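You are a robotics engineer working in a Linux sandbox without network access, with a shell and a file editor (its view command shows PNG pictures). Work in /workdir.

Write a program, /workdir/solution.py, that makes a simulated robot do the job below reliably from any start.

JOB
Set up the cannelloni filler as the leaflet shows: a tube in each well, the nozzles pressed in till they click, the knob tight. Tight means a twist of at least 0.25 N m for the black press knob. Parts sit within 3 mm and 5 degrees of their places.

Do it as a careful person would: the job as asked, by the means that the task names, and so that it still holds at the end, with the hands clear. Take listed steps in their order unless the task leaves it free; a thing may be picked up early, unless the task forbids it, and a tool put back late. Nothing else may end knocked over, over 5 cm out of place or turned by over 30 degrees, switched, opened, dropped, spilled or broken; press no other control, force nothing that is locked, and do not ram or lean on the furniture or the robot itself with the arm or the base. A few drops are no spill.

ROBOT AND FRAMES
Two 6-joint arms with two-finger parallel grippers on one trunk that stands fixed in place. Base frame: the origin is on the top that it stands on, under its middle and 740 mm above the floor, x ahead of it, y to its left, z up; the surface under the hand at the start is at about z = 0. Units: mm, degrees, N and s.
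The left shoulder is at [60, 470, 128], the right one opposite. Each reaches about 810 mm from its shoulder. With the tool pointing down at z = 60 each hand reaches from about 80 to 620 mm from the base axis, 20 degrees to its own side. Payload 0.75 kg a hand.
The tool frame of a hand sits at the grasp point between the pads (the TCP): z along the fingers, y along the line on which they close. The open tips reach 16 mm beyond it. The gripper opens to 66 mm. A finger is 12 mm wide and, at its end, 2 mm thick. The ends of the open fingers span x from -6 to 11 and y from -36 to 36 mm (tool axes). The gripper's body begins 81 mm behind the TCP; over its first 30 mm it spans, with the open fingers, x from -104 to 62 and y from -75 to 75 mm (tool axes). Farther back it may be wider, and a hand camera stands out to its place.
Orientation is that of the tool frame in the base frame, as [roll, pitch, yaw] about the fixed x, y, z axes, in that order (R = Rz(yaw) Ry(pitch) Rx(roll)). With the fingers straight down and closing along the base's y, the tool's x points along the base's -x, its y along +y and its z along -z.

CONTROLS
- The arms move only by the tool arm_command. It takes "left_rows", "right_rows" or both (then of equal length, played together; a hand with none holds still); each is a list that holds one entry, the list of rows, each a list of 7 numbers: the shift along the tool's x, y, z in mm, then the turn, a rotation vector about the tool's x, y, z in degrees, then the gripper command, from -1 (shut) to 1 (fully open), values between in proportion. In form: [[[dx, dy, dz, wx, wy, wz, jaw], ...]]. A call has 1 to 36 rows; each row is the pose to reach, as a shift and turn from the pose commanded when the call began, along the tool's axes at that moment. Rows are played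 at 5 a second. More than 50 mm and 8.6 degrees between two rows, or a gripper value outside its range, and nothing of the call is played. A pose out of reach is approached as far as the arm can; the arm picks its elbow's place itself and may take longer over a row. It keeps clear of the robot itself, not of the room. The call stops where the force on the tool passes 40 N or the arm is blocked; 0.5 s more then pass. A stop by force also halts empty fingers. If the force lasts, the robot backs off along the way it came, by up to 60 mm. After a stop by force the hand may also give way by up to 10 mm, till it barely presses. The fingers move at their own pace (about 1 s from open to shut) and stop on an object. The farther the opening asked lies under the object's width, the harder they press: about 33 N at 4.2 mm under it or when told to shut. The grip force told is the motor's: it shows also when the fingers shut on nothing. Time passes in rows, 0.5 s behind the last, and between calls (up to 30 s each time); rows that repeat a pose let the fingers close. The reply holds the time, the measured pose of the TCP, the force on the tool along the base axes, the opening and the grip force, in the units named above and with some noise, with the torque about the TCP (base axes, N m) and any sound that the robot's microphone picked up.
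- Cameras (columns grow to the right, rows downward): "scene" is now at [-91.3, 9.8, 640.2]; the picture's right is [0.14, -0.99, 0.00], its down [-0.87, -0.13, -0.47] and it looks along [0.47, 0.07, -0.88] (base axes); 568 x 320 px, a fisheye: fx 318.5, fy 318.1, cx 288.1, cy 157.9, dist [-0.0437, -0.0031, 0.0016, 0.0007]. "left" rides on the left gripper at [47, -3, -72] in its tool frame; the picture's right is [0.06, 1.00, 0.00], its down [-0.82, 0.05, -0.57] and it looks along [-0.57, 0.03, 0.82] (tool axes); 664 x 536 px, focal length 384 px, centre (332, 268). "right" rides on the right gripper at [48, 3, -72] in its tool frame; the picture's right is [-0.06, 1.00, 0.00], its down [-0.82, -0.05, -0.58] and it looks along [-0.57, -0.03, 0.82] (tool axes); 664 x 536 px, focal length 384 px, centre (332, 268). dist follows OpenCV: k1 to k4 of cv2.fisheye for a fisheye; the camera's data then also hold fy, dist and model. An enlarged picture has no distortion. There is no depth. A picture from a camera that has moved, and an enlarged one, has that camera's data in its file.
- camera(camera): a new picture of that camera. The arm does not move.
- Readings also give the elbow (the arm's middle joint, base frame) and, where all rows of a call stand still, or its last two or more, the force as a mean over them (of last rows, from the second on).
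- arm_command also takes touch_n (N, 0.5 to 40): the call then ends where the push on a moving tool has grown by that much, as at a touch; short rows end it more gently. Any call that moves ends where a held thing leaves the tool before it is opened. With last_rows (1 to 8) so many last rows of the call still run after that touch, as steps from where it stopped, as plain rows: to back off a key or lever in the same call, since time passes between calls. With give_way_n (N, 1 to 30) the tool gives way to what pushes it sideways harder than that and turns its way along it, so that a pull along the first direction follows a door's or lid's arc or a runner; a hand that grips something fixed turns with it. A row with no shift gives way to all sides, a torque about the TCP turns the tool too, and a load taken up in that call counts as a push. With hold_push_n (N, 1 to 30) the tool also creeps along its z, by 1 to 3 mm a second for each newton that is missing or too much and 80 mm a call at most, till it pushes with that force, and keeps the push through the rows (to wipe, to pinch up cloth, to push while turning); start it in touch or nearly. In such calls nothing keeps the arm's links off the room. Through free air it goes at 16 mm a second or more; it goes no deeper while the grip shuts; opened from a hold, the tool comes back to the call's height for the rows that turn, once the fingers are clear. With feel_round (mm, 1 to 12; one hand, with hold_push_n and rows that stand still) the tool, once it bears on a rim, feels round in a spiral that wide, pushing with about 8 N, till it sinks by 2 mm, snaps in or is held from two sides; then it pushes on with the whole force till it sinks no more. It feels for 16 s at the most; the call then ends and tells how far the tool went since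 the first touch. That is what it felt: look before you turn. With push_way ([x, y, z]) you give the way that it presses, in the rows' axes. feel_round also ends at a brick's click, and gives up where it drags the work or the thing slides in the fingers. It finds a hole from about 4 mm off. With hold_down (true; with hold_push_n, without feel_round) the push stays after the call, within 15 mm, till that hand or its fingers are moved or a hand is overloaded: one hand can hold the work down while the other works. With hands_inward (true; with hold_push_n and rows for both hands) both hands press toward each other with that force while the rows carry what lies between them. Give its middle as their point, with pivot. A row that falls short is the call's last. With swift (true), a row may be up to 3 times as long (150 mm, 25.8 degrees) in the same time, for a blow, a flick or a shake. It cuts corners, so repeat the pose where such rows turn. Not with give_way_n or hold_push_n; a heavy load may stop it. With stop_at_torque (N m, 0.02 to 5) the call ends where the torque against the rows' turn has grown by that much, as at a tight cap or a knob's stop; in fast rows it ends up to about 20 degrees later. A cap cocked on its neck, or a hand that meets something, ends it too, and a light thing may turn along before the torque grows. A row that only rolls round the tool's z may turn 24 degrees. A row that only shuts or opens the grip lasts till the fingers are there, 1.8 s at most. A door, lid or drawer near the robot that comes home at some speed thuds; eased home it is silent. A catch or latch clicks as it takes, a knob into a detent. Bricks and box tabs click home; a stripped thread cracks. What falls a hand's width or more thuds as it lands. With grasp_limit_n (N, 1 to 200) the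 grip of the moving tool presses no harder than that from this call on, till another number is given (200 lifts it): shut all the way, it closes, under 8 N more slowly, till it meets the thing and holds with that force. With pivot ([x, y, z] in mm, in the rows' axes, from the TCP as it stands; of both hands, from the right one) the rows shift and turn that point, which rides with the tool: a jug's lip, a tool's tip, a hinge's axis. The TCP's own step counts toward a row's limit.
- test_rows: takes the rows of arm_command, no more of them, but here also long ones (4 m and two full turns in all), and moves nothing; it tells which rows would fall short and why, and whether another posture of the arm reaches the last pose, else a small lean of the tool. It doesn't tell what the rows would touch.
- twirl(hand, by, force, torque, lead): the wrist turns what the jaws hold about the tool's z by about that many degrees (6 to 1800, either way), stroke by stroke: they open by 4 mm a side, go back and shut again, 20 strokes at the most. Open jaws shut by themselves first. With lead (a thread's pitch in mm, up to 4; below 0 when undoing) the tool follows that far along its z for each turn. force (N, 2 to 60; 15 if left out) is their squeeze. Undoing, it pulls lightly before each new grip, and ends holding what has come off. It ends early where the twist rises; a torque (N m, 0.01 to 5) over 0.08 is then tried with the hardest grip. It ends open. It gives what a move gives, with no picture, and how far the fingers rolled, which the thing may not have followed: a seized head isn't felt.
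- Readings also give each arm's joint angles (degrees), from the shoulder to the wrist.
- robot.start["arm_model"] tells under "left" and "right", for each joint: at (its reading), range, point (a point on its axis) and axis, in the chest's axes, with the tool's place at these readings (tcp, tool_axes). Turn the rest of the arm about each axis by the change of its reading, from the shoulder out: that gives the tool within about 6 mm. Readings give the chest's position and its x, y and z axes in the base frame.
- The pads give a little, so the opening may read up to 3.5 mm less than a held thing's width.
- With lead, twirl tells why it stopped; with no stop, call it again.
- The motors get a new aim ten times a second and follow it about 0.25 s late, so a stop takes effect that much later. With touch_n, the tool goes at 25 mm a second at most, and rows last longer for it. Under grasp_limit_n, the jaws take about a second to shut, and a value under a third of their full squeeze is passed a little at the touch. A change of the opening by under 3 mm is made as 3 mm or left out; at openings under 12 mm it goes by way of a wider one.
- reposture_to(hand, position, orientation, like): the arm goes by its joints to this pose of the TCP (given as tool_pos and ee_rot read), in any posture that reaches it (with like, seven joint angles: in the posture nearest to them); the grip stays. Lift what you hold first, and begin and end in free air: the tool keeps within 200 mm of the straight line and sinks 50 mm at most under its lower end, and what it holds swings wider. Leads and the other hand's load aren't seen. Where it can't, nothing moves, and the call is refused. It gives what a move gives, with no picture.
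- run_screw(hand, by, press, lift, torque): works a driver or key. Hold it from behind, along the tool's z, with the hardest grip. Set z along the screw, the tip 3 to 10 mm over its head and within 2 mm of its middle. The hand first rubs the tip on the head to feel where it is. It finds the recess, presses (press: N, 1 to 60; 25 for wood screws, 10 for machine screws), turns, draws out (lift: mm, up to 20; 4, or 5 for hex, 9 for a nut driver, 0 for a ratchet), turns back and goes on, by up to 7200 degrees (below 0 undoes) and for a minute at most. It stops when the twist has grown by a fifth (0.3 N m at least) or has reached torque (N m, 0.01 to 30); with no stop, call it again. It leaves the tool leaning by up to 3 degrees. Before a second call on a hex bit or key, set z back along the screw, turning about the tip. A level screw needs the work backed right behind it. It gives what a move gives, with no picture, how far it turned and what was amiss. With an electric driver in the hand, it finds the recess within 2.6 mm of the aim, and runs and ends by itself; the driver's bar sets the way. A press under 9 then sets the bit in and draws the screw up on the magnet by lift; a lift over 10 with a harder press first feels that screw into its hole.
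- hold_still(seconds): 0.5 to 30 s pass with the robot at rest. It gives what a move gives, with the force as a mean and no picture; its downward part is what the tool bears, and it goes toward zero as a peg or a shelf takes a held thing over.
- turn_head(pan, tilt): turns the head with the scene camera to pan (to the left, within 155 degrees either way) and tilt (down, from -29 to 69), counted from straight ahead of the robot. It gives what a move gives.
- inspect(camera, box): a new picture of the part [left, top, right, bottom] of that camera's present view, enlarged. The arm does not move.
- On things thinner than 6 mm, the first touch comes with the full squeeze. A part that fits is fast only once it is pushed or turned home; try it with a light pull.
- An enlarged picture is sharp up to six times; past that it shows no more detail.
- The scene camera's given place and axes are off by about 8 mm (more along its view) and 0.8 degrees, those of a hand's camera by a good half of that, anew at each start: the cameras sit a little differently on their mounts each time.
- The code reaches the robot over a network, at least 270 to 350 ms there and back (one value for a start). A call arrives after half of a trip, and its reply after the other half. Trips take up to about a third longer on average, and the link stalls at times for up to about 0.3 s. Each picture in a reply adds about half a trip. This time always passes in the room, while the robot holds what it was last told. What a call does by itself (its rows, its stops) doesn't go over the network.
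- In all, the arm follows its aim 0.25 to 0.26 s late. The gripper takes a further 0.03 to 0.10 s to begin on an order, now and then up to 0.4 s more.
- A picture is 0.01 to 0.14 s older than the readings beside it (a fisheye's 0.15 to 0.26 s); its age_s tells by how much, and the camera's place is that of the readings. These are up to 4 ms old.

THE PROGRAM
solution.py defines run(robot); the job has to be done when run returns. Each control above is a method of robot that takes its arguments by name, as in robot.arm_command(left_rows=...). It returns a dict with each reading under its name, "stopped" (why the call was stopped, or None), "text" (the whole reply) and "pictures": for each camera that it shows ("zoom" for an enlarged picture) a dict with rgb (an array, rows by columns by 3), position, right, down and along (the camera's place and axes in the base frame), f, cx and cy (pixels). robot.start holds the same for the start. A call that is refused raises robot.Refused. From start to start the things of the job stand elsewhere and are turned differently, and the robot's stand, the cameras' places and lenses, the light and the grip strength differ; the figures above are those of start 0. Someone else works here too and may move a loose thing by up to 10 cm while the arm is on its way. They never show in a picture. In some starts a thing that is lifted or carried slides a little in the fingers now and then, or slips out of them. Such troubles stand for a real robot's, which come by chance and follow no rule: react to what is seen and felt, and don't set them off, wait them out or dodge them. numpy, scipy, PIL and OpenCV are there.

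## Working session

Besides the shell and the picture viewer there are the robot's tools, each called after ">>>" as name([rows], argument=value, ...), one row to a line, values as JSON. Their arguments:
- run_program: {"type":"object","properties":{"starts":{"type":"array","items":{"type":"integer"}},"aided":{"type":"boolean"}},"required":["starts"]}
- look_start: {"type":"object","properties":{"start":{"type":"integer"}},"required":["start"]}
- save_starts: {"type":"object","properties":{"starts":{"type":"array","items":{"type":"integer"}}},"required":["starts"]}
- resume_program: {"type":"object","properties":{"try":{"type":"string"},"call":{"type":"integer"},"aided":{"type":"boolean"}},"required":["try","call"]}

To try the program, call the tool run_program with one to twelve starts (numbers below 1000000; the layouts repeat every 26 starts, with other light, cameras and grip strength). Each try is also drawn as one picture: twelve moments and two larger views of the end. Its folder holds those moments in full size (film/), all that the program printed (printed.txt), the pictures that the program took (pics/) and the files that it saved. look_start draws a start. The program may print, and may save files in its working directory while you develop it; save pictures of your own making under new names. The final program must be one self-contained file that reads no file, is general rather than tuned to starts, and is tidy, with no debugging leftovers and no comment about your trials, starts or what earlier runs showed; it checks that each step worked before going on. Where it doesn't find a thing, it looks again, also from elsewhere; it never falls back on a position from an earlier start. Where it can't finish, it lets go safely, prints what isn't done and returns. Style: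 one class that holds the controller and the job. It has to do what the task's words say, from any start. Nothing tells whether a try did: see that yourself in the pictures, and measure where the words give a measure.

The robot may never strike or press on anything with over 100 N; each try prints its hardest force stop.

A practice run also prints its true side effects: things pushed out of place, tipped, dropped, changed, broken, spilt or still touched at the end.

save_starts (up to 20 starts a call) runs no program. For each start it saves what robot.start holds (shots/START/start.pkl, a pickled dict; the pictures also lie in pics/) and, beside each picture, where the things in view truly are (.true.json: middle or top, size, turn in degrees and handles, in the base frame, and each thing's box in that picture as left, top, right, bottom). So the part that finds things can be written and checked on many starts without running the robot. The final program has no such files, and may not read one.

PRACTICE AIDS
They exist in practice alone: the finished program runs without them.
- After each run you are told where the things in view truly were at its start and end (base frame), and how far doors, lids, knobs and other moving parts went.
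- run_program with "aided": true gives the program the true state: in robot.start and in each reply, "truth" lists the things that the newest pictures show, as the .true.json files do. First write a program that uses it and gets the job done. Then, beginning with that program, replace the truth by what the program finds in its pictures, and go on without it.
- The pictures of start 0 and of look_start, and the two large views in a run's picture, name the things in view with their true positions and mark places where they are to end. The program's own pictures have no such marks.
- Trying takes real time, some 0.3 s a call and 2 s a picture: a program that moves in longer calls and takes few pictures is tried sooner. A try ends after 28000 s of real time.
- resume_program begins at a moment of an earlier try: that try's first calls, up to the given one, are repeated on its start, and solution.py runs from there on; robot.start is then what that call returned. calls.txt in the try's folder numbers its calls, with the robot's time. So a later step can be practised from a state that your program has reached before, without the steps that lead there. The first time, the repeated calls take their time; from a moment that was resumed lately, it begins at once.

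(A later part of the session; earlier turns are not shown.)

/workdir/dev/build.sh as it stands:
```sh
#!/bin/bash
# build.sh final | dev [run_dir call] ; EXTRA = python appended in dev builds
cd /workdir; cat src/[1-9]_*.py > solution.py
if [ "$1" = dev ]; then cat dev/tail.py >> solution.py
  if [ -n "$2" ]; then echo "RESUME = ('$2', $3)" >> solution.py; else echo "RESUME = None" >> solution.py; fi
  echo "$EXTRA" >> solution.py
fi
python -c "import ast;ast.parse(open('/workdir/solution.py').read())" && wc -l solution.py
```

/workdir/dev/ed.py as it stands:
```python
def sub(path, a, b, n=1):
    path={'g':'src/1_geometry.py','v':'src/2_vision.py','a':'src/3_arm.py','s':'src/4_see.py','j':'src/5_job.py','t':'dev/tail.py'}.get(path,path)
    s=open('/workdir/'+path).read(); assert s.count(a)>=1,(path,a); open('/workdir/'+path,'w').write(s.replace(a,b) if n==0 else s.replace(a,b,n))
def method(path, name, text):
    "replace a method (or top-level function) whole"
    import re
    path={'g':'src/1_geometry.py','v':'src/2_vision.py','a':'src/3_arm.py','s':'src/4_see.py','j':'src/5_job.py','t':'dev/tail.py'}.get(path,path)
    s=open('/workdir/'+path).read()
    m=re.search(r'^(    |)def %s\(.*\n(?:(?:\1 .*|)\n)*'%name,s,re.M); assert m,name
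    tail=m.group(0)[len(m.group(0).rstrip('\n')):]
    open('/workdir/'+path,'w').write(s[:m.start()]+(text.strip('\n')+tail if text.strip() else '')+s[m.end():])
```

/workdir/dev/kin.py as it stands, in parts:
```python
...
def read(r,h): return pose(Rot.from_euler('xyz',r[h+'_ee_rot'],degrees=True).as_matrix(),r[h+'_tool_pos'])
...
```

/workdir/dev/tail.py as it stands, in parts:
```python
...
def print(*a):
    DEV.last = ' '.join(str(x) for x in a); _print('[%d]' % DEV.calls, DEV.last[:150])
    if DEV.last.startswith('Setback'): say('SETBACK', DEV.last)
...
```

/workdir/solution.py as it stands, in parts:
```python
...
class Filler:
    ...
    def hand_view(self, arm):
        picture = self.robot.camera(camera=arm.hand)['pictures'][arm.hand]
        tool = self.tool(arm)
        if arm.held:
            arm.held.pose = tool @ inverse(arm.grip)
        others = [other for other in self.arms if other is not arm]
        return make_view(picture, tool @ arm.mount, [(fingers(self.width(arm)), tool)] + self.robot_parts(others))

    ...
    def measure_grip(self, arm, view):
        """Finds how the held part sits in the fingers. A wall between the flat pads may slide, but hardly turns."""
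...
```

```bash
cd /workdir && ls; ls runs 2>/dev/null | tail -20; cat dev/tail.py | head -150
```

```text
dev
pics
runs
shots
solution.py
src
start0
v
072_start1032
073_start1032
074_start1032
075_start1032
076_start1032
077_start1032
078_start1032
079_start1032
080_start300
080_start301
080_start302
080_start303
080_start304
080_start305
080_start306
080_start307
080_start308
080_start309
080_start310
080_start311


# ======== DEV ONLY
import os, pickle, time, traceback, re
np.set_printoptions(precision=1, suppress=True, linewidth=200)
DEV = Record(calls=0, n=0, log=None, truth={}, ctx='')
def say(*a):
    DEV.log.write('%3d %s\n' % (DEV.calls, ' '.join(str(x) for x in a))); DEV.log.flush()
DEV.drop_in = None; DROP = {}; DEV.drops = Counter()
DEV.last = ''; _print = print
def print(*a):
    DEV.last = ' '.join(str(x) for x in a); _print('[%d]' % DEV.calls, DEV.last[:150])
    if DEV.last.startswith('Setback'): say('SETBACK', DEV.last)
class Proxy:
    def __init__(s, robot): s.r = robot; s.start = robot.start; s.Refused = robot.Refused; os.makedirs('tape', exist_ok=True); pickle.dump(robot.start, open('tape/0000.pkl', 'wb'))
    def __getattr__(s, name):
        def call(**kw):
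            if name == 'arm_command' and DEV.drop_in is not None:
                key = next(k for k in kw if k.endswith('_rows')); rows = kw[key][0]; n = DEV.drop_in
                if len(rows) > n:
                    DEV.drop_in = None; say('DROP', DEV.drop_kind, 'row', n)
                    jaw = min(1, 2 * (PARTS[DEV.drop_kind].width + 14) / 66 - 1)
                    n = min(n, 33); rows = (rows + [rows[-1]] * 3)[:n + 3]
                    call(**{key: [rows[:n] + [row[:6] + [jaw] for row in rows[n:]]]})
                    r = dict(call(**{key: [[[0, 0, 0, 0, 0, 0, jaw]] * 3]})); r['stopped'] = 'let go for a test'
                    return r
                DEV.drop_in -= len(rows)
            r = getattr(s.r, name)(**kw); DEV.calls += 1
            pickle.dump((DEV.calls, name, kw, r), open('tape/%04d.pkl' % DEV.calls, 'wb'))
            extra = [l for l in r['text'].split('\n') if not re.match(r'(time|left_|right_|chest|head pan|taken$|.*stops so far|.* joints allow|.* times; it has)', l)]
            if extra or r['stopped']: say('  TEXT', name, r['stopped'], ' | '.join(extra)[:600])
            if 'leant' in r['text']: print('LEANT', [l for l in extra if 'leant' in l][0])
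            if r.get('truth'): DEV.truth = r['truth']
            return r
        return call
def name_of(shape): return next((k for k in SHAPES if SHAPES[k] is shape), 'fingers' if shape.hulls else 'disc')
def overlay(view, shape, fit, guess, tag):
    im = (255 * (view.rgb / 255.) ** .75).astype(np.uint8)
    for pose, c, r in ((guess, (255, 255, 0), 0), (fit.pose, (255, 0, 255), 1)):
        for u in project(view, apply(pose, outline(view, shape, pose)[:, :3]))[0]: cv2.circle(im, tuple(int(x) for x in u.round()), r, c, -1)
    DEV.n += 1; label = '%03d_%d_%s_%s' % (DEV.calls, DEV.n, tag, name_of(shape))
    cv2.putText(im, '%s %.2f %d' % (label, fit.share, fit.count), (4, im.shape[0] - 8), 0, .6, (255, 255, 0), 2)
    cv2.imwrite('ov/%s.jpg' % label, im[..., ::-1])
    say('  fit', tag, name_of(shape), 'share %.2f n %d' % (fit.share, fit.count), fit.change)
def _wrap_fit(f):
    def g(view, shape, guess, *a, **k):
        fit = f(view, shape, guess, *a, **k); who = traceback.extract_stack()[-2].name
        if who not in ('on_table', '<genexpr>', 'sightings', 'locate', 'table_fits', '<listcomp>', 'seated', 'perched') and not (who == 'refit' and view.rgb.shape[0] == 568): overlay(view, shape, fit, guess, who)
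        return fit
    return g
locate, refine = _wrap_fit(locate), _wrap_fit(refine)
class Dev(Filler):
    def send(self, arm, orders, **o):
        before = arm.order
        try: super().send(arm, orders, **o)
        finally:
            h = arm.hand; who = [f.name for f in traceback.extract_stack()[-6:-1] if f.name not in ('follow', 'send', '_')][-2:]
            say('/'.join(who), h[0], len(orders), 'pad', apply(self.tool(arm), PAD), 'err', apply(self.tool(arm), PAD) - apply(self.tool(arm, arm.goal), PAD), 'dq', np.array2string(self.joints(arm) - arm.goal, precision=2),
                'F', np.array(self.reply[h + '_ft_force']), 'w', self.width(arm), self.reply[h + '_finger_force'])
            pickle.dump(dict(call=DEV.calls, hand=h, who=who, before=before, order=arm.order, read=self.reading(arm), way=arm.way, held=arm.held and arm.held.kind,
                             wrench=self.reply[h + '_ft_force'] + self.reply[h + '_wrist_torque']), DEV.servo); DEV.servo.flush()
    def lift(self, arm):
        k = arm.held.kind
        if traceback.extract_stack()[-2].name == 'pick' and DEV.drops[k] < DROP.get(k, (0, 0))[1] and DEV.dice.random() < DROP[k][0]:
            DEV.drop_kind = k; DEV.drop_in = int(DEV.dice.integers(3, 22) if DEV.dice.random() < 0.6 else DEV.dice.integers(22, 48)); DEV.drops[k] += 1
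        super().lift(arm)
    def measure_anchor(self, view, anchor):
        k = next((a.held.kind for a in self.arms if a.held), None)
        if k in HOVER and not DEV.drops['hover', k] and DEV.dice.random() < HOVER[k]: DEV.drops['hover', k] = 1; DEV.drop_kind = k; DEV.drop_in = 0
        return super().measure_anchor(view, anchor)
    def let_go(self, arm):
        DEV.drop_in = None; super().let_go(arm)
    def holds(self, arm, thing):
        return super().holds(arm, thing) and self.reply[arm.hand + '_finger_force'] > 0.5 if DROP else super().holds(arm, thing)
    def discover(self, views, kinds, *a, **k):
        n = len(self.things); t = time.process_time(); super().discover(views, kinds, *a, **k)
        for th in self.things[n:] if self.ready else []: say('FOUND', th.kind, apply(th.pose, th.shape.middle), 'tilt %.0f' % tilt_of(th.pose), traceback.extract_stack()[-2].name, '%.0fs' % (time.process_time() - t))
    def search(self, views=None):
        super().search(views)
        if self.ready: say('TRUTH', *['%s%s t%s' % (t['name'].split()[-1][:3], np.array(t['centre']).astype(int), t.get('tilt')) for t in DEV.truth or [] if t['name'].split()[-1] in self.lost])
    def restate_order(self, arm):
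        super().restate_order(arm); say('restate', arm.hand, self.reply[arm.hand + '_joint angles'])
    def calibrate(self):
        super().calibrate()
        if self.evidence: a = self.evidence[-1].arm; say('  calib', self.base.pose[:2, 3], a.offset, a.stand, untwist(inverse(CAMERA_MOUNT[a.hand]) @ a.mount))
    def skew(self, d):
        v = super().skew(d); say('  skew %.1f' % v); return v
    def plan(self, kind):
        t = time.process_time(); p = super().plan(kind)
        say('PLAN', kind, '%.1fs' % (time.process_time() - t), p and (p.arm.hand, p.thing.pose[:3, 3], 'tilt %.0f' % (180 - tilt_of(p.grip)), 'cost %.1f' % p.cost, 'slot' if p.slot is not None else 'RELAY', (p.slot if p.slot is not None else p.spot)[:3, 3]))
        return p
    def early_plan(self, kind):
        t = time.process_time(); p = super().early_plan(kind)
        if p: say('EARLY', p.thing.kind, '%.1fs' % (time.process_time() - t), p.arm.hand, p.thing.pose[:3, 3], 'tilt %.0f' % (180 - tilt_of(p.grip)), 'cost %.1f' % p.cost, p.spot[:3, 3])
        return p
    def survey(self, views=None):
        v = super().survey(views); say('SURVEY', *['%s%s' % (t.kind[:3], apply(t.pose, t.shape.middle).round().astype(int)) for t in self.things if not t.placed]); return v
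    def recover(self):
        say('RECOVER', DEV.last)
        super().recover()
    def roll(self, arm, angle, step, **o):
        super().roll(arm, angle, step, **o); say('   >> roll %.0f' % angle, 'q3 %.1f q6 %.1f' % tuple(self.reading(arm)[[2, 5]]), 'tilt %.1f' % (180 - tilt_of(self.tool(arm))), 'T', self.reply[arm.hand + '_wrist_torque'][2])
    def take(self, kind):
        d = dict(vars(self)); d.pop('robot'); d.pop('reply'); d.pop('prepare', None)
        things = [t.shape for t in self.things]
        for t in self.things: t.shape = None
        pickle.dump(d, open('ck/%d.pkl' % DEV.calls, 'wb'))
        for t, s in zip(self.things, things): t.shape = s
        say('ADVANCE', kind, 'cpu %.0f' % time.process_time(), 'wall %.0f' % (time.time() - DEV.t0))
        super().take(kind)
def run(robot):
    os.makedirs('ov', exist_ok=True); os.makedirs('ck', exist_ok=True); DEV.log = open('log.txt', 'w'); DEV.servo = open('servo.pkl', 'wb'); DEV.t0 = time.time()
    job = Dev(Proxy(robot)); DEV.dice = np.random.default_rng(SEED + int(robot.start['pictures']['scene']['rgb'].sum()) if 'scene' in (robot.start.get('pictures') or {}) else SEED)
    try:
        if RESUME:
            vars(job).update(pickle.load(open('/workdir/runs/%s/ck/%d.pkl' % RESUME, 'rb'))); DEV.calls = RESUME[1]
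            for t in job.things: t.shape = SHAPES[t.kind]
            job.ready = True
        job.work()
    except Exception:
        say(traceback.format_exc()); print('FAILED at call', DEV.calls, traceback.format_exc().split('\n')[-2])
    print('placed', sum(t.placed for t in job.things), 'cpu %.0f wall %.0f' % (time.process_time(), time.time() - DEV.t0))
def _finder(name):
    f = getattr(Filler, name)
    def g(self, view, kind, *a):
        fits = f(self, view, kind, *a); good = [x for x in fits if x.quality > 0.3 and not self.collides(SHAPES[kind], x.pose)]
        if good and kind in self.lost: say('  CAND', name, kind, *['%s t%.0f sh%.2f n%d q%.2f;' % (apply(x.pose, SHAPES[kind].middle).round().astype(int), tilt_of(x.pose), x.share, x.count, x.quality) for x in good])
        return fits
    setattr(Dev, name, g)
for _n in ('on_table', 'seated', 'perched'): _finder(_n)
SKIP = (); SEED = 0; HOVER = {}
_remaining = Filler.remaining
Dev.remaining = lambda self, kind: 0 if kind in SKIP else _remaining(self, kind)
```

```bash
cd /workdir && cat > /tmp/att.py <<'E'
import glob,re,collections
C=collections.Counter(); rows=[]
for f in sorted(glob.glob('runs/0[5-8]*/log.txt')):
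    txt=open(f).read().split('\n')
    cur=None
    for l in txt+['0 ADVANCE end']:
        m=re.match(r'\s*(\d+) ADVANCE (\w+)',l)
        if m:
            if cur and cur['n']:
                C[cur['k'],cur['n'],cur['sb']]+=1
                if cur['n']>1: rows.append((f,cur))
            cur=dict(k=m.group(2),call=int(m.group(1)),n=0,sb='',g=0)
        elif cur:
            if 'put/glide' in l:
                cur['g']+=1; cur['n']=(cur['g']+1)//2
            if 'SETBACK' in l: cur['sb']=l.split('SETBACK')[1][9:50]
for k in sorted(C): print(k,C[k])
for r in rows:
    if r[1]['k']=='nozzle': print(r)
E
python /tmp/att.py
```

```text
('barrel', 1, '') 49
('barrel', 1, ' the barrel is not in its place.') 3
('barrel', 3, '') 1
('barrel', 4, '') 1
('barrel', 6, ' the barrel does not go in.') 2
('disc', 1, '') 45
('disc', 2, '') 7
('knob', 1, '') 50
('knob', 2, '') 1
('nozzle', 1, '') 284
('nozzle', 1, ' test setback after the click.') 10
('nozzle', 1, ' test slip after the click.') 5
('nozzle', 1, ' the left arm was stopped: stopped in row') 2
('nozzle', 1, ' the nozzle is not in its place.') 5
('nozzle', 1, ' the nozzle slipped out.') 1
('nozzle', 2, '') 11
('nozzle', 2, ' test slip after the click.') 1
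('nozzle', 2, ' the left arm was stopped: stopped in row') 1
('nozzle', 2, ' the nozzle is not in its place.') 5
('nozzle', 3, '') 1
('nozzle', 3, ' the nozzle is not in its place.') 2
('nozzle', 5, '') 1
('nozzle', 6, ' the nozzle does not go in.') 5
('piston', 1, '') 49
('piston', 2, '') 3
('sleeve', 1, '') 52
('tube', 1, '') 298
('tube', 2, '') 8
('tube', 3, '') 4
('tube', 4, '') 1
('tube', 5, '') 1
('tube', 6, ' the tube does not go in.') 1
('runs/053_start206/log.txt', {'k': 'nozzle', 'call': 196, 'n': 2, 'sb': '', 'g': 3})
('runs/064_start222/log.txt', {'k': 'nozzle', 'call': 301, 'n': 2, 'sb': '', 'g': 3})
('runs/065_start206/log.txt', {'k': 'nozzle', 'call': 193, 'n': 2, 'sb': '', 'g': 3})
('runs/065_start206/log.txt', {'k': 'nozzle', 'call': 254, 'n': 2, 'sb': ' test slip after the click.', 'g': 3})
('runs/065_start206/log.txt', {'k': 'nozzle', 'call': 292, 'n': 3, 'sb': ' the nozzle is not in its place.', 'g': 5})
('runs/065_start206/log.txt', {'k': 'nozzle', 'call': 349, 'n': 2, 'sb': '', 'g': 3})
('runs/065_start217/log.txt', {'k': 'nozzle', 'call': 209, 'n': 2, 'sb': '', 'g': 3})
('runs/065_start217/log.txt', {'k': 'nozzle', 'call': 363, 'n': 2, 'sb': ' the nozzle is not in its place.', 'g': 3})
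('runs/065_start219/log.txt', {'k': 'nozzle', 'call': 222, 'n': 2, 'sb': '', 'g': 3})
('runs/065_start219/log.txt', {'k': 'nozzle', 'call': 376, 'n': 2, 'sb': ' the nozzle is not in its place.', 'g': 3})
('runs/065_start220/log.txt', {'k': 'nozzle', 'call': 220, 'n': 2, 'sb': '', 'g': 3})
('runs/065_start220/log.txt', {'k': 'nozzle', 'call': 399, 'n': 2, 'sb': ' the nozzle is not in its place.', 'g': 3})
('runs/065_start222/log.txt', {'k': 'nozzle', 'call': 183, 'n': 2, 'sb': '', 'g': 3})
('runs/065_start222/log.txt', {'k': 'nozzle', 'call': 321, 'n': 2, 'sb': ' the nozzle is not in its place.', 'g': 3})
('runs/065_start222/log.txt', {'k': 'nozzle', 'call': 356, 'n': 5, 'sb': '', 'g': 9})
('runs/065_start223/log.txt', {'k': 'nozzle', 'call': 206, 'n': 3, 'sb': ' the nozzle is not in its place.', 'g': 5})
('runs/065_start223/log.txt', {'k': 'nozzle', 'call': 341, 'n': 2, 'sb': ' the nozzle is not in its place.', 'g': 3})
('runs/067_start235/log.txt', {'k': 'nozzle', 'call': 435, 'n': 2, 'sb': ' the left arm was stopped: stopped in row', 'g': 3})
('runs/067_start235/log.txt', {'k': 'nozzle', 'call': 537, 'n': 6, 'sb': ' the nozzle does not go in.', 'g': 12})
('runs/067_start235/log.txt', {'k': 'nozzle', 'call': 598, 'n': 6, 'sb': ' the nozzle does not go in.', 'g': 12})
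('runs/067_start235/log.txt', {'k': 'nozzle', 'call': 686, 'n': 6, 'sb': ' the nozzle does not go in.', 'g': 12})
('runs/067_start235/log.txt', {'k': 'nozzle', 'call': 817, 'n': 6, 'sb': ' the nozzle does not go in.', 'g': 12})
('runs/069_start1092/log.txt', {'k': 'nozzle', 'call': 266, 'n': 2, 'sb': '', 'g': 3})
('runs/069_start235/log.txt', {'k': 'nozzle', 'call': 293, 'n': 3, 'sb': '', 'g': 5})
('runs/080_start300/log.txt', {'k': 'nozzle', 'call': 285, 'n': 6, 'sb': ' the nozzle does not go in.', 'g': 12})
('runs/080_start302/log.txt', {'k': 'nozzle', 'call': 221, 'n': 2, 'sb': '', 'g': 3})
('runs/080_start306/log.txt', {'k': 'nozzle', 'call': 245, 'n': 2, 'sb': '', 'g': 3})
```

```bash
cd /workdir && python - <<'E'
import sys; sys.path.insert(0,'dev')
from ed import sub
sub('j',"        for attempt in range(6):\n            view = self.hand_view(arm)\n            self.measure_grip(arm, view)","        for attempt in range(3 if kind == 'nozzle' else 6):  # a nozzle that won't click is better taken anew\n            view = self.hand_view(arm)\n            self.measure_grip(arm, view)")
E
bash dev/build.sh final && cp solution.py dev/final_v4.py && (python -m pyflakes solution.py 2>&1 | head); grep -n "open(\|pickle\|import \|DEV\|truth" solution.py; cat src/1_geometry.py
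```

```text
1901 solution.py
python3.13: No module named pyflakes
7:from collections import Counter
8:from types import SimpleNamespace as Record
10:import cv2
11:import numpy as np
12:from scipy.spatial import ConvexHull
13:from scipy.spatial.transform import Rotation
"""Sets up the cannelloni filler as its leaflet shows.

The head camera finds the parts. Pictures of the filler's base calibrate both arms and their
cameras. Each part is then looked at from close by, picked up, measured in the grip, put in its
place and checked there. Lengths are in mm, angles in degrees, and poses are 4 x 4 matrices.
"""
from collections import Counter
from types import SimpleNamespace as Record

import cv2
import numpy as np
from scipy.spatial import ConvexHull
from scipy.spatial.transform import Rotation

X, Y, Z = 0, 1, 2
norm = np.linalg.norm


# ---- Poses. All of these also take stacks of their arguments.

def shift(x=0.0, y=0.0, z=0.0):
    offset = np.stack(np.broadcast_arrays(x, y, z), -1)
    pose = np.tile(np.eye(4), offset.shape[:-1] + (1, 1))
    pose[..., :3, 3] = offset
    return pose


def turn(axis, angle):
    angle = np.radians(np.asarray(angle, float))
    pose = np.tile(np.eye(4), angle.shape + (1, 1))
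    i, j = (axis + 1) % 3, (axis + 2) % 3
    pose[..., i, i] = pose[..., j, j] = np.cos(angle)
    pose[..., j, i], pose[..., i, j] = np.sin(angle), -np.sin(angle)
    return pose


def inverse(pose):
    return np.linalg.inv(pose)


def twist(vector):
    """The pose given by a shift and a rotation vector."""
    vector = np.array(vector, float)
    pose = shift(vector[..., 0], vector[..., 1], vector[..., 2])
    pose[..., :3, :3] = Rotation.from_rotvec(vector[..., 3:], degrees=True).as_matrix()
    return pose


def untwist(pose):
    rotation = Rotation.from_matrix(pose[..., :3, :3]).as_rotvec(degrees=True)
    return np.concatenate([pose[..., :3, 3], rotation], -1)


def apply(pose, points):
    moved = np.atleast_2d(points) @ pose[..., :3, :3].swapaxes(-1, -2) + pose[..., None, :3, 3]
    return moved if np.ndim(points) > 1 else moved[..., 0, :]


def tilt_of(pose):
    return np.degrees(np.arccos(np.clip(pose[..., 2, 2], -1, 1)))


# ---- The arms.

SIDE = {'left': -1.0, 'right': 1.0}
UPPER_ARM, FOREARM, HAND = np.array([59.6, 0.0, 300.0]), 300.0, 199.65
STRAIGHT = np.degrees(np.arctan2(UPPER_ARM[X], UPPER_ARM[Z]))  # the elbow's angle when the arm is stretched
JOINT_RANGE = np.array([[-100, 100], [-60, 68], [20, 165], [-110, 110], [15, 122], [-171, 171]], float)
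CAMERA_MOUNT = {'left': twist([47.2, -2.3, -70.5, -28.15, -26.45, 83.65]),
                'right': twist([47.1, 3.7, -71.8, -26.9, -28.55, 90.2])}
PAD = np.array([2.5, 0.0, 12.0])  # where the fingers touch what they hold, in the tool frame
AXLE = PAD * [0, 0, 1]  # the same place, on the axis of the wrist's last joint
ELBOW = np.array([15.0, 0.0, 295.0])  # the middle of the elbow's back, in the upper arm's frame
LINK_RADIUS = 36.0
FULL_OPENING = 66.0


def shoulder(hand):
    return np.array([60.0, -470.0 * SIDE[hand], 128.0])


def links(hand, q):
    """Poses of the upper arm, the forearm, the wrist and the tool at the joint angles q."""
    side = SIDE[hand]
    upper = shift(*shoulder(hand)) @ turn(Z, side * q[..., 0]) @ turn(Y, q[..., 1])
    fore = upper @ shift(*UPPER_ARM) @ turn(Y, q[..., 2])
    wrist = fore @ shift(z=FOREARM) @ turn(Z, side * q[..., 3]) @ turn(Y, q[..., 4])
    return upper, fore, wrist, wrist @ turn(Z, side * q[..., 5]) @ shift(z=HAND)


def forward(hand, q):
    return links(hand, q)[3]


def backward(hand, tool, least=0.0):
    """Joint angles for a pose of the tool. Out of reach, the arm points at it with the elbow at its least angle."""
    side, length = SIDE[hand], norm(UPPER_ARM)
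    w = tool[..., :3, 3] - HAND * tool[..., :3, 2] - shoulder(hand)
    yaw = np.degrees(np.arctan2(w[..., 1], w[..., 0]))
    bend = np.arccos(np.clip(((w * w).sum(-1) - length ** 2 - FOREARM ** 2) / (2 * length * FOREARM), -1, 1))
    bend = np.maximum(bend, np.radians(least - STRAIGHT))
    pitch = np.arctan2(np.hypot(w[..., 0], w[..., 1]), w[..., 2]) \
        - np.arctan2(FOREARM * np.sin(bend), length + FOREARM * np.cos(bend))
    q2, q3 = np.degrees(pitch) - STRAIGHT, np.degrees(bend) + STRAIGHT
    m = (turn(Z, yaw) @ turn(Y, q2 + q3)).swapaxes(-1, -2) @ tool
    q4 = np.degrees(np.arctan2(m[..., 1, 2], m[..., 0, 2]))
    q6 = np.degrees(np.arctan2(m[..., 2, 1], -m[..., 2, 0]))
    return np.stack([side * yaw, q2, q3, side * q4, tilt_of(m), side * q6], -1)


def joint_margin(q):
    return np.minimum(q - JOINT_RANGE[:, 0], JOINT_RANGE[:, 1] - q).min(-1)


def gravity_load(hand, q):
    """The torque (N m) that the arm's own weight puts on each joint."""
    def energy(q):
        upper, fore, wrist, _ = links(hand, q)
        return 9.81e-3 * (0.8 * apply(upper, 0.6 * UPPER_ARM) + 0.7 * apply(fore, [0, 0, 150])
                          + 0.8 * apply(wrist, [0, 0, 90]))[..., Z]
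    q = q[..., None, :]
    return (energy(q - 0.5 * np.eye(6)) - energy(q + 0.5 * np.eye(6))) / np.radians(1)


# ---- Shapes. Each has edges for the cameras, and solids that hide things and can be hit.

def circle(r, z, x=0.0, y=0.0, lobe=0.0):
    count = int(np.clip(2 * r, 24, 96)) if not lobe else 64
    a = (np.arange(count) + 0.5) * 2 * np.pi / count
    radius, slope = r + lobe * np.cos(8 * a), -8 * lobe * np.sin(8 * a)
    out, round_ = np.c_[np.cos(a), np.sin(a), 0 * a], np.c_[-np.sin(a), np.cos(a), 0 * a]
    return np.c_[[x, y, z] + radius[:, None] * out, round_ + (slope / radius)[:, None] * out]


def line(a, b, count):
    a, b = np.array(a, float), np.array(b, float)
    t = (np.arange(count)[:, None] + 0.5) / count
    return np.c_[a + t * (b - a), np.tile((b - a) / norm(b - a), (count, 1))]


def loop(corners, count):
    return np.vstack([line(a, b, count) for a, b in zip(corners, np.roll(corners, -1, 0))])


def six(r):
    return [(r * np.cos(k * np.pi / 3), r * np.sin(k * np.pi / 3)) for k in range(6)]


def box(x0, x1, y0, y1, z0, z1):
    return np.array([(x, y, z) for z in (z0, z1) for x, y in ((x0, y0), (x1, y0), (x1, y1), (x0, y1))], float)


def make_shape(edges=(), cones=(), solids=(), hulls=(), **traits):
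    """cones: (x, y, z0, r0, z1, r1); solids: rings (x, y, r_in, r_out, z0, z1); hulls: their corners."""
    skin = [np.array(corners, float) for corners in hulls]
    for x, y, _, r, z0, z1 in solids:
        heights = np.linspace(z0, z1, 2 + int((z1 - z0) / 20))
        skin += [circle(r, z, x, y)[::3, :3] for z in heights]
    skin = np.vstack(skin)
    middle = (skin.min(0) + skin.max(0)) / 2
    traits = {'middle': np.array([0, 0, middle[Z]]), 'colour': None, 'clear': False, 'reversible': False, **traits}
    return Record(edges=np.vstack([np.zeros((0, 6)), *edges]), cones=cones, skin=skin, centre=middle,
                  radius=norm(skin - middle, axis=1).max(), solids=np.array(solids, float).reshape(-1, 6),
                  hulls=[np.unique(ConvexHull(c).equations.round(6), axis=0) for c in hulls], **traits)


def pipe(r_in, r_out, height, **traits):
    return make_shape([circle(r, z) for r in (r_in, r_out) for z in (0, height)],
                      [(0, 0, 0, r_out, height, r_out)], [(0, 0, r_in, r_out, 0, height)], reversible=True, lean=90, **traits)


def distance(shape, points):
    """How far the points, given in the shape's frame, lie outside it."""
    x, y, r_in, r_out, z0, z1 = shape.solids.T[:, :, None]
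    r = np.hypot(points[:, X] - x, points[:, Y] - y)
    across = np.maximum(r - r_out, np.where(r_in > 0, r_in - r, -r_out))
    along = np.maximum(z0 - points[:, Z], points[:, Z] - z1)
    gaps = np.where((across > 0) & (along > 0), np.hypot(across, along), np.maximum(across, along))
    return np.vstack([gaps] + [(points @ h[:, :3].T + h[:, 3]).max(1) for h in shape.hulls]).min(0)


def hides(shape, points, eye, grow):
    """Which of the points the shape, grown a little, hides from the eye (all in its frame)."""
    ray = eye - points
    ray[abs(ray) < 1e-6] = 1e-6
    x, y, r_in, r_out, z0, z1 = shape.solids.T[:, :, None]
    a, b = (z0 - grow - points[:, Z]) / ray[:, Z], (z1 + grow - points[:, Z]) / ray[:, Z]
    t0, t1 = np.maximum(np.minimum(a, b), 0), np.minimum(np.maximum(a, b), 1)
    dx, dy = points[:, X] - x, points[:, Y] - y
    nearest = np.clip(-(dx * ray[:, X] + dy * ray[:, Y]) / (ray[:, X] ** 2 + ray[:, Y] ** 2), t0, t1)
    r0, r1, r_min = (np.hypot(dx + t * ray[:, X], dy + t * ray[:, Y]) for t in (t0, t1, nearest))
    hidden = ((t1 > t0) & (r_min < r_out + grow) & (np.maximum(r0, r1) > r_in - grow)).any(0)
    for planes in shape.hulls:
        speed = ray @ planes[:, :3].T
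        t = (grow - planes[:, 3] - points @ planes[:, :3].T) / np.where(abs(speed) < 1e-9, 1e-9, speed)
        hidden |= np.where(speed < 0, t, 0).max(1).clip(0) < np.where(speed >= 0, t, 1).min(1).clip(None, 1)
    return hidden


FINGER_TIP = np.array([(x, y, 17) for x in (-3, 7.5) for y in (0, 2.5)]
                      + [(x, y, -20) for x in (-16, 15) for y in (3.6, 18)])
FINGER_ROOT = np.vstack([FINGER_TIP[4:], [(x, y, z) for x, z in ((-33, -45), (27, -40), (-33, -70), (25, -70))
                                          for y in (5, 26)]])


def fingers(opening):
    edges, hulls = [], []
    for side in (-1, 1):
        def put(points):
            return (np.array(points) + [0, opening / 2, 0]) * [1, side, 1]
        edges += [line(*put([(7.15, 1.63, 17.93), (14.89, 17.82, -20)]), 24),
                  line(*put([(1.84, -0.1, 16.9), (-1.81, -0.13, 16.88)]), 6),
                  line(*put([(-2.79, -0.02, 15.77), (-15.79, 3.62, -20)]), 24)]
        hulls += [put(FINGER_TIP), put(FINGER_ROOT)]
    return make_shape(edges, hulls=hulls)


WELL_CIRCLE, WELL_TOP, ROD_TOP = 50.0, 30.0, 199.0
ROD_STEP = 149.0  # where the rod widens from its thread to its hexagon


def nozzle_disc(filled=(), rim=True, **traits):
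    """The disc with nozzles in the holes of these numbers. Behind the barrel its rim doesn't show."""
    edges = [circle(16, 30), loop([(x, y, 30) for x, y in six(8.3)], 4)] + rim * [circle(78, 0), circle(78, 15), circle(72, 15)]
    solids = [(0, 0, 7.2, 78, 0, 8), (0, 0, 72, 78, 0, 15), (0, 0, 7.2, 16, 0, 30)]
    for number, (x, y) in enumerate(six(WELL_CIRCLE)):
        edges += [circle(12, 22, x, y), circle(8.3, 23, x, y)] if number in filled else [circle(8.35, 8, x, y)]
        solids += [(x, y, 8.3, 12, 8, 22.5)] * (number in filled)
    return make_shape(edges, rim * [(0, 0, 0, 78, 15, 78)], solids, **traits)


BLOCK = box(-46, 46, -67.5, 67.5, 0, 35)
SHEET = apply(turn(Y, 30.4), box(0, 4, -211.5, 211.5, 0, 302))

# colour: as the cameras see it. count: how many there are. spin: the turn about its axis after
# which it looks the same (0: any). rests: the ways it can lie on the table, as the axis' tilt and the
# middle's height. lean: the greatest tilt at which it is looked for on other things. marks: points that
# show its colour. reversible: it is the same with either end up.
SHAPES = {
    'base': make_shape(
        [circle(r, WELL_TOP, x, y) for x, y in six(WELL_CIRCLE) for r in (16.4, 19.6)]
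        + [circle(87.9, 14.1), circle(89.75, 11.5), circle(89.75, 1.9)],
        [(x, y, 19, 19.6, WELL_TOP, 19.6) for x, y in six(WELL_CIRCLE)],
        [(x, y, 16.4, 19.6, 14, WELL_TOP) for x, y in six(WELL_CIRCLE)]
        + [(0, 0, 0, 89.75, 1.9, 11.5), (0, 0, 0, 87.9, 1.9, 14.1), (0, 0, 0, 8, 14, ROD_STEP), (0, 0, 0, 5, ROD_STEP, ROD_TOP)],
        colour='blue', count=1, spin=60, rests=[(0, 20)], middle=np.array([0, 0, 20.0]),
        marks=np.array([(x, y, 26) for x, y in six(33) + six(67)])),
    'leaflet': make_shape(
        [line(SHEET[0], SHEET[3], 60), line(SHEET[0], SHEET[4], 60), line(SHEET[3], SHEET[7], 60)],
        hulls=[np.vstack([SHEET, SHEET * [1, 1, 0]])], colour='pale', count=1, spin=360, rests=[(0, 0)],
        middle=np.zeros(3), marks=apply(turn(Y, 30.4), [(0, y, 20) for y in range(-195, 200, 30)])),
    'block': make_shape(
        [loop(BLOCK[4:], 16), loop(BLOCK[:4], 10)] + [circle(8.7, 35, x, y)[::2] for x in (-25, 25) for y in (-45.5, 0, 45.5)],
        hulls=[BLOCK], colour='pale', count=1, spin=180, rests=[(0, 17.5)],
        marks=np.array([(x, y, 35) for x in (-40, 0, 40) for y in (-60, -23, 23, 60)])),
    'disc': nozzle_disc(colour='pale', count=1, spin=60, rests=[(0, 15)], lean=45,
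                        marks=np.array([(x, y, 8) for x, y in six(30) + six(68)])),
    'piston': make_shape(
        [circle(66, 0), circle(66, 8), circle(15, 40), circle(5.6, 40)], [(0, 0, 0, 66, 8, 66), (0, 0, 10, 15, 40, 15)],
        [(0, 0, 5.6, 66, 0, 8), (0, 0, 5.6, 15, 0, 40)], colour='blue', count=1, spin=0, rests=[(0, 20)], lean=45,
        marks=np.array([(x, y, 8) for x, y in six(25) + six(58)])),
    'barrel': make_shape(
        [circle(r, z) for r, z in ((66.8, 55), (71, 55), (71, 0))], [], [(0, 0, 66.8, 71, 0, 55)],
        colour='pale', count=1, spin=0, rests=[(0, 27.5), (90, 71)], lean=60, clear=True, reversible=True,
        marks=circle(69, 54)[::6, :3]),
    'tube': pipe(11.55, 14, 90, colour='pale', count=6, spin=0, rests=[(0, 45), (90, 14)],
                 marks=np.array([(x, y, z) for x, y in six(7)[::2] for z in (8, 30, 50, 70)])),
    'sleeve': pipe(8.7, 14, 96, colour='black', count=1, spin=0, rests=[(0, 48), (90, 14)],
                   marks=np.array([(x, y, z) for x, y in six(7)[::2] for z in (8, 35, 60, 88)])),
    'nozzle': make_shape(
        [circle(5.5, 0), circle(4.05, 0), circle(6, 28), circle(12, 28), circle(12, 42), circle(8.3, 43)],
        [(0, 0, 0, 5.5, 18, 8.2), (0, 0, 18, 8.2, 28, 8.2), (0, 0, 28, 12, 42, 12)],
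        [(0, 0, 4.5, 5.5, 0, 9), (0, 0, 5.2, 6.8, 9, 18), (0, 0, 6, 8.2, 18, 28), (0, 0, 8.3, 12, 28, 42.5)],
        colour='red', count=6, spin=0, rests=[(77, 10.3), (180, 21.5), (0, 21.5)], lean=180,
        middle=np.array([0, 0, 21.5]),
        marks=np.array([(x, y, z) for r, z in ((2, 4), (4, 14), (5, 24), (9, 36)) for x, y in six(r)[::2]])),
    'knob': make_shape(
        [circle(19.7, 19, lobe=-1.1), circle(19.7, 5.3, lobe=-1.1), circle(4.7, 19), circle(9.6, 0), circle(4.7, 0)], [],
        [(0, 0, 4.7, 19.5, 5.3, 19), (0, 0, 4.7, 9.6, 0, 5.3)],
        colour='black', count=1, spin=45, rests=[(0, 9.5), (180, 9.5), (90, 19.2)], lean=180,
        marks=np.array([(x, y, z) for x, y in six(13) for z in (8, 16)])),
}
ARM_BASE = make_shape(solids=[(0, 0, 0, 75, 0, 160), (0, 0, 0, 108, 0, 22)], hulls=[box(-220, 0, -60, 60, 0, 70)])
SHOULDER_ZONE = make_shape(solids=[(0, 0, 0, 102, 75, 215)])  # the robot keeps its hands out of it
ARM_LINKS = [make_shape(hulls=[box(*size)]) for size in
             ((-35, 75, -38, 38, -30, 335), (-35, 35, -35, 35, -30, 335), (-45, 45, -45, 45, 0, 70), (-130, 65, -80, 80, -135, 18))]
HEAD_POLE = make_shape(solids=[(0, 0, 0, 52, 0, 70)],
                       hulls=[np.vstack([box(-25, 25, -22, 22, 0, 1), box(-150, -85, -22, 22, 540, 541)])])


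def stuffed(*size):
    """Balls (x, y, z, radius) that fill a box, with its corners."""
    corners = box(*size)
    r = np.ptp(corners, axis=0).min() / 2
    axes = [np.linspace(a + r, b - r, 1 + int(np.ceil((b - a - 2 * r) / (1.3 * r)))) for a, b in zip(size[::2], size[1::2])]
    centres = np.stack(np.meshgrid(*axes), -1).reshape(-1, 3)
    return np.vstack([np.c_[centres, np.full(len(centres), r)], np.c_[corners, np.zeros(8)]])


def hand_balls(opening):
    """The gripper with its camera and wrist as balls in the tool frame."""
    ends = [np.vstack([end, (end[:2] + end[2:]) / 2]) for end in (FINGER_TIP[:4], FINGER_TIP[4:])]
    tip = np.vstack([ends[0] + t * (ends[1] - ends[0]) for t in (0, 0.15, 0.3, 0.5, 0.75, 1)] + [FINGER_ROOT[4:]])
    finger = np.vstack([np.c_[tip, np.zeros(len(tip))], [(x, 15, z, 11) for x in (-20, -3, 14) for z in (-40, -58)]])
    finger = finger + [0, opening / 2, 0, 0]
    return np.vstack([finger, finger * [1, -1, 1, 1], stuffed(-35, 27, -78, 78, -105, -72), stuffed(37, 62, -11, 11, -90, -66),
                      stuffed(-104, -35, -25, 25, -125, -81), stuffed(-130, -35, -25, 25, -145, -100),
                      [(-12, 0, z, 42) for z in (-125, -160, -200)], [(0, 0, z, 37) for z in (-140, -160, -180)]])


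def through(waypoints, count):
    """Samples of the straight pieces between waypoints, count to a piece."""
    pieces = [np.linspace(a, b, count + 1)[1:] for a, b in zip(waypoints, waypoints[1:])]
    return np.vstack([waypoints[0], *pieces])
```

```bash
cd /workdir && cat src/4_see.py
```

```text
    # ---- Looking.

    def missing(self, kind):
        return SHAPES[kind].count - sum(thing.kind == kind for thing in self.things)

    def without(self, view, *left_out):
        """The view with all known things but these as what may hide something."""
        others = [(thing.shape, thing.pose) for thing in self.things if not any(thing is out for out in left_out)]
        return Record(**{**vars(view), 'blockers': view.blockers + others})

    def hand_view(self, arm):
        picture = self.robot.camera(camera=arm.hand)['pictures'][arm.hand]
        tool = self.tool(arm)
        if arm.held:
            arm.held.pose = tool @ inverse(arm.grip)
        others = [other for other in self.arms if other is not arm]
        return make_view(picture, tool @ arm.mount, [(fingers(self.width(arm)), tool)] + self.robot_parts(others))

    def head_views(self):
        """The whole table in three enlarged pictures of the head camera, with both arms out of the way."""
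        for arm in self.arms:
            self.park(arm)
        if abs(np.array(self.reply['head pan, tilt']) - [0, self.head_tilt]).max() > 1:
            self.reply = self.robot.turn_head(pan=0, tilt=self.head_tilt)
        views = []
        for left in (30, 154, 278):
            picture = self.robot.inspect(camera='scene', box=[left, 30, left + 260, 290])['pictures']['zoom']
            pose = shift(*picture['position'])
            pose[:3, :3] = np.c_[picture['right'], picture['down'], picture['along']]
            views.append(make_view(picture, self.head_error @ pose, self.robot_parts(self.arms)))
        return views

    def collides(self, shape, pose):
        """Whether a thing at the pose would stick in a wall or in another thing; off the table, in one of its kind."""
        skin = apply(pose, shape.skin)
        if skin[:, X].max() > self.table[1] + 15 or skin[:, Y].min() < self.table[2] - 15:
            return True
        others = [(thing.shape, thing.pose) for thing in self.things if thing.shape is shape or at_rest(shape, pose)]
        for other, where in others + self.robot_parts([]):
            between = inverse(where) @ pose
            if norm(apply(between, shape.centre) - other.centre) < shape.radius + other.radius:
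                inner, outer = (s.centre + 0.75 * (s.skin - s.centre) for s in (shape, other))
                if min(distance(other, apply(between, inner)).min(), distance(shape, apply(inverse(between), outer)).min()) < -0.5:
                    return True
                if norm(apply(between, shape.middle) - other.middle) < 18:
                    return True
        return False

    def on_table(self, view, kind, area):
        """Fits of a kind of thing as it is set out; a lost part may lie in any way, and has to show more plainly."""
        shape, lost = SHAPES[kind], kind in self.lost
        view.colours = {**view.colours, shape.colour: unexplained(view, shape)}
        if kind == 'leaflet':
            fits = [locate(view, shape, pose, about_middle(shape, pose), [7, 7, 3, 0.3, 0.3, 1.5], tries=1200)
                    for pose in sightings(view, shape, table_poses(view, shape, shape.rests, area, np.arange(-9, 10, 3)))]
        else:
            fits = [refine(view, shape, pose, about_middle(shape, pose), [4, 4, 0.5, 0.2, 0.2, 10], reaches=(5, 4, 3, 3, 2, 2))
                    for pose in sightings(view, shape, table_poses(view, shape, shape.rests[:None if lost else 1], area))]
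        for fit in fits:
            fit.quality = quality(view, shape, fit)
            fit.quality += 0.25 * (lost and fit.share > 0.7 and stands_free(view, shape, fit.pose))
            fit.sure = fit.quality > 0.55 or not lost
        return fits

    def seated(self, view, kind):
        """Fits of a lost part that has dropped into one of its places. As these are few, less quality will do."""
        anchor, slots = self.slots(kind)
        fits = [locate(view, SHAPES[kind], seat, seat, [1.5, 1.5, 3, 1.5, 1.5, 8], blur=1.5, tries=1200) for seat in anchor.pose @ slots]
        for fit in fits:
            fit.quality, fit.sure = quality(view, SHAPES[kind], fit) + 0.15, True
        return [fit for fit in fits if fit.share > 0.66]

    def perched(self, view, kind):
        """Fits of a lost part that lies on other things, near where it was lost."""
        shape = SHAPES[kind]
        view.colours = {**view.colours, shape.colour: unexplained(view, shape, twins=True)}
        poses = sightings(view, shape, perched_poses(view, shape, self.supports(), area_round(self.lost[kind], 180)))
        fits = [locate(view, shape, pose, about_middle(shape, pose), [3, 3, 4, 4, 4, 10], blur=1.5, tries=1200) for pose in poses]
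        for fit in fits:
            fit.quality, fit.sure = quality(view, shape, fit) - 0.05, False
        return [fit for fit in fits if fit.share > 0.66]

    def supports(self):
        return [(thing.shape, thing.pose) for thing in self.things if thing.kind != 'leaflet']

    def discover(self, views, kinds, area=None, witnesses=()):
        """Adds the missing things of these kinds that the views show. Doubtful ones have to show in a witness, too."""
        for kind in filter(self.missing, kinds):
            shape, fits = SHAPES[kind], []
            for view in views:
                fits += self.on_table(self.without(view), kind, self.table if area is None else area)
                if kind in self.lost and kind == self.to_do()[0]:
                    fits += self.seated(self.without(view), kind)
                if kind in self.lost and witnesses:
                    fits += self.perched(self.without(view), kind)
            for fit in sorted(fits, key=lambda fit: -fit.quality):
                thing, middle = Record(kind=kind, shape=shape, pose=fit.pose, placed=False), apply(fit.pose, shape.middle)
                mirage = len(views) > 1 and any(kind == what and norm(middle - where) < 20 for what, where in self.mirages)
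                if fit.quality < convincing(shape) or not self.missing(kind) or mirage or self.collides(shape, fit.pose):
                    continue
                if fit.sure or self.borne_out([view for view in witnesses if self.shown(view, thing) > 0.4], thing):
                    self.things.append(thing)
                else:
                    self.hunches.append(middle)

    def borne_out(self, views, thing):
        fits = (self.refit(view, thing, 3) for view in views)
        return any(fit.quality > convincing(thing.shape) and norm(fit.change[:2]) < 10 for fit in fits)

    def measure_table(self, views):
        """Takes the table's extent from its colour. It reaches at least as far to the sides as the arms' feet on it."""
        spots = grid([-60, 1000, -900, 900], 10).reshape(180, -1, 3)
        green = np.any([has_colour(view, 'green', spots) for view in views], 0)
        xs, ys = spots[0, green.sum(0) > 15, X], spots[green.sum(1) > 15, 0, Y]
        if len(xs) > 60 and len(ys) > 60:
            self.table = np.array([xs.min(), xs.max(), min(ys.min(), shoulder('right')[Y] - 90), max(ys.max(), shoulder('left')[Y])])

    def refit(self, view, thing, spread):
        """Fits a loose thing, about spread mm from where it is thought to be."""
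        view = self.without(view, thing)
        rise, lean = (1.5, 0.4) if at_rest(thing.shape, thing.pose) else (spread, spread)
        fit = locate(view, thing.shape, thing.pose, about_middle(thing.shape, thing.pose),
                     [spread, spread, rise, lean, lean, 2 * spread], blur=spread / 3, tries=1200)
        fit.quality = quality(view, thing.shape, fit)
        return fit

    def shown(self, view, thing):
        """The share of a thing that the view should show."""
        return in_sight(self.without(view, thing), apply(thing.pose, thing.shape.marks)).mean()

    def survey(self, views=None):
        """Forgets the loose parts that are no longer where they were, and finds all that the head camera shows."""
        views = views or self.head_views()
        for thing in [thing for kind in STEPS for thing in self.loose(kind)]:
            telling = [view for view in views if self.shown(view, thing) > 0.6]
            if telling and not self.borne_out(telling, thing):
                self.forget(thing)
        self.hunches = []
        self.discover(views, LARGE_FIRST)
        return views

    def forget(self, thing):
        self.things = [other for other in self.things if other is not thing]
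        self.lost[thing.kind] = apply(thing.pose, thing.shape.middle)

    def disbelieve(self, thing):
        """Forgets a part that isn't where it seemed to be; the head camera alone won't do to find it there again."""
        self.forget(thing)
        self.mirages.append((thing.kind, self.lost[thing.kind]))

    def viewpoints(self, arm, point, ranges, gap):
        """Joint angles from which the hand camera has the point in the free upper part of its picture."""
        azimuth, tilt, lean, away = (v.ravel() for v in np.meshgrid(AZIMUTHS[::2], (5, 20, 35), (-20, 0, 20), ranges))
        tools = turn(Z, azimuth) @ turn(Y, 180 + tilt) @ turn(X, lean)
        seen = apply(tools @ arm.mount, [0, 0, 0]) + away[:, None] * ((tools @ arm.mount)[:, :3, :3] @ [0, -0.37, 0.93])
        q = self.solve(arm, shift(*(point - seen).T) @ tools)
        q = q[joint_margin(q - arm.offset) > 4]
        gaps, heights = self.clearance(arm, q, FULL_OPENING)
        return q[(gaps > gap) & (heights > 115)]

    def doubts(self, views):
        """Spots on the table and on the things, and how much each is worth a look after these views."""
        spots = grid(self.table, 15)
        spots[:, Z] = relief([(thing.shape, thing.pose) for thing in self.things if thing.kind != 'leaflet'],
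                             self.table)(spots[:, X], spots[:, Y]).clip(0) + 10
        for shape, pose in [(thing.shape, thing.pose) for thing in self.things] + self.robot_parts([]):
            spots = spots[distance(shape, apply(inverse(pose), spots)) > 8]
        spots = spots[(spots[:, X] > 0) & (np.min([norm(spots - shoulder(hand), axis=1) for hand in SIDE], 0) < 720)]
        doubt = np.where(np.any([in_sight(self.without(view), spots) for view in views], 0), 0.01, 1.0)
        doubt /= 1 + (norm(spots - self.base.pose[:3, 3], axis=1) / 200) ** 2
        for place in [self.lost[kind] for kind in filter(self.missing, self.lost)] + self.hunches[:3]:
            doubt += 0.5 / (1 + (norm((spots - place)[:, :2], axis=1) / 100) ** 4)
        return spots, doubt

    def search(self, views=None):
        """Looks for missing parts: with the head camera, then with the hands where that one can't see."""
        views = self.survey(views)
        spots, doubt = self.doubts(views)
        for _ in range(14):
            if not any(map(self.missing, STEPS)):
                return
            best = spots[np.argmax([doubt[norm(spots - spot, axis=1) < 70].sum() for spot in spots])]
            options = [(arm, q) for arm in self.arms for q in self.viewpoints(arm, best, (220, 300), 20)]
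            arm, q = max(options, key=lambda option: self.prospect(*option, spots, doubt), default=(None, None))
            if arm and self.attempt(self.travel, arm, q, FULL_OPENING):
                view = self.hand_view(arm)
                self.discover([view], LARGE_FIRST, witnesses=views)
                views = views + [view]
                doubt[in_sight(self.without(view), spots)] *= 0.05
            doubt[norm(spots - best, axis=1) < 40] *= 0.2
        self.mirages = []
        for kind in filter(self.missing, STEPS):
            self.lost[kind] = self.base.pose[:3, 3]

    def prospect(self, arm, q, spots, doubt):
        """How much doubt about the spots a picture from these joint angles would settle."""
        tool = self.tool(arm, q)
        view = Record(pose=tool @ arm.mount, f=384, centre=np.array([332, 268]), rgb=np.empty((330, 664, 0)), blockers=[])
        likely = np.argsort(-doubt)[:120]
        return doubt[likely][in_sight(self.without(view), spots[likely])].sum()

    def loose(self, kind):
        return [thing for thing in self.things if thing.kind == kind and not thing.placed]

    # ---- Calibration.

    def note(self, arm, view, fit, of_base):
        """Keeps a measured pose of the base or of the fingers for the calibration."""
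        floor = np.diag(1 / np.square([0.4, 0.4, 0.5, 0.15, 0.15, 0.15]))
        values, vectors = np.linalg.eigh(floor - floor @ np.linalg.solve(floor + fit.information, floor))
        self.evidence.append(Record(arm=arm, reading=self.reading(arm), seen=inverse(view.pose) @ fit.pose, of_base=of_base,
                                    weight=(vectors * np.sqrt(values.clip(0))).T))

    def calibrate(self):
        """Fits the base's place and each arm's joint offsets, stand and camera mount to the evidence."""
        groups = [(arm, [e for e in self.evidence if e.arm is arm]) for arm in self.arms]
        groups = [(arm, group) for arm, group in groups if group]
        prior = np.r_[20, 20, 5, np.tile([1, 0.8, 0.8, 3, 3, 3, 1, 1, 1, 3, 3, 6, 0.4, 0.4, 0.4], 2)]
        first = self.first_base

        def adopt(x):
            self.base.pose = shift(*x[:2]) @ first @ turn(Z, x[2])
            for arm, values in zip(self.arms, x[3:].reshape(2, 15)):
                arm.offset, arm.stand, arm.mount = values[:6], values[6:9], CAMERA_MOUNT[arm.hand] @ twist(values[9:])

        def misfit(x):
            adopt(x)
            errors = []
            for arm, group in groups:
                base = inverse(self.tool(arm, np.array([e.reading for e in group]) + arm.offset)) @ self.base.pose
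                wanted = inverse(arm.mount) @ np.where([[[e.of_base]] for e in group], base, np.eye(4))
                gaps = untwist(inverse(np.array([e.seen for e in group])) @ wanted)
                errors.append((np.array([e.weight for e in group]) @ gaps[..., None])[..., 0])
            return np.vstack(errors)

        before = [arm.offset.copy() for arm in self.arms]
        x, trust = np.zeros(33), 1.0
        for _ in range(7 if groups else 0):
            errors = misfit(x)
            slopes = np.array([(trust * (misfit(x + 0.01 * unit) - errors)).ravel() / 0.01 for unit in np.eye(33)])
            x -= np.linalg.solve(slopes @ slopes.T + np.diag(prior ** -2), slopes @ (trust * errors).ravel() + x / prior ** 2)
            trust = (1 + (norm(misfit(x), axis=1, keepdims=True) / 6) ** 2) ** -0.5
        adopt(x)
        for arm, offset in zip(self.arms, before):
            arm.goal = arm.goal + arm.offset - offset

    def calibrate_arm(self, arm):
        """Looks at the base from several postures; the first pictures also show where the fingers are."""
        options = self.viewpoints(arm, apply(self.base.pose, [0, 0, 20]), (230, 300), 28)
        spread = options * [1, 1, 0.7, 1, 1.3, 0.5]
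        chosen = [np.argmin(norm(spread - spread.mean(0), axis=1))]
        while len(chosen) < 10:
            chosen.append(np.argmax(norm(spread[:, None] - spread[chosen], axis=2).min(1)))
        chosen[1:6] = sorted(chosen[1:6], key=lambda i: options[i, 5])
        good, finger_views = 0, 0
        for q in options[chosen]:
            self.travel(arm, q, FULL_OPENING)
            view = self.hand_view(arm)
            fit = locate(self.without(view, self.base), self.base.shape, self.base.pose, view.pose,
                         np.array([9, 9, 9, 3, 3, 5]) * (1 if good < 3 else 0.5), blur=4.0, tries=6000)
            if fit.share > 0.78 and fit.count > 150:
                self.note(arm, view, fit, True)
                good += 1
            if finger_views < 3:
                view.blockers = []
                fit = locate(view, fingers(self.width(arm)), self.tool(arm), view.pose, [4, 4, 8, 0.4, 0.4, 0.4], 1.6, 20000)
                if fit.share > 0.9:  # with less, it may have taken a finger's cut-out for its outline
                    self.note(arm, view, fit, False)
                    finger_views += 1
            self.calibrate()
            if good >= 6 and finger_views:
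                return
        if good < 4 or not finger_views:
            raise RuntimeError('the %s camera does not make out the base and the fingers' % arm.hand)

    def prepare(self):
        """Gets the arms out of the way, finds everything on the table and calibrates arms and cameras."""
        for arm in self.arms:
            self.follow(arm, [arm.goal - [0, 18, 0, 0, 0, 0], PARKED], 42.0)
            self.restate_order(arm)
        for tilt, ahead in ((62, 0), (62, 22), (62, -22), (57, 0), (65, 0)):  # the camera's place is least sure along its view
            self.things, self.head_tilt, self.head_error = [], tilt, shift(*apply(turn(Y, tilt), [ahead, 0, 0]))
            views = self.head_views()
            self.measure_table(views)
            self.discover(views, FIXTURES)
            if not any(map(self.missing, FIXTURES)):
                break
        if self.missing('base'):
            raise RuntimeError("the filler's base is not in sight")
        self.base = self.the('base')
        self.first_base = shift(*self.base.pose[:2, 3]) @ turn(Z, untwist(self.base.pose)[5])
        self.survey(views)
        for arm in self.arms:
            self.calibrate_arm(arm)
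        fits = [locate(view, self.base.shape, self.base.pose, view.pose, [8, 8, 12, 0.8, 0.8, 0.8], blur=3.0) for view in views]
        correction = self.base.pose @ inverse(max(fits, key=lambda fit: fit.merit).pose)
        self.head_error = correction @ self.head_error
        for view in views:
            view.pose = correction @ view.pose
        self.things, self.lost = [self.base], {}
        self.measure_table(views)
        self.discover(views, FIXTURES)
        self.search(views)
        self.ready = True
```

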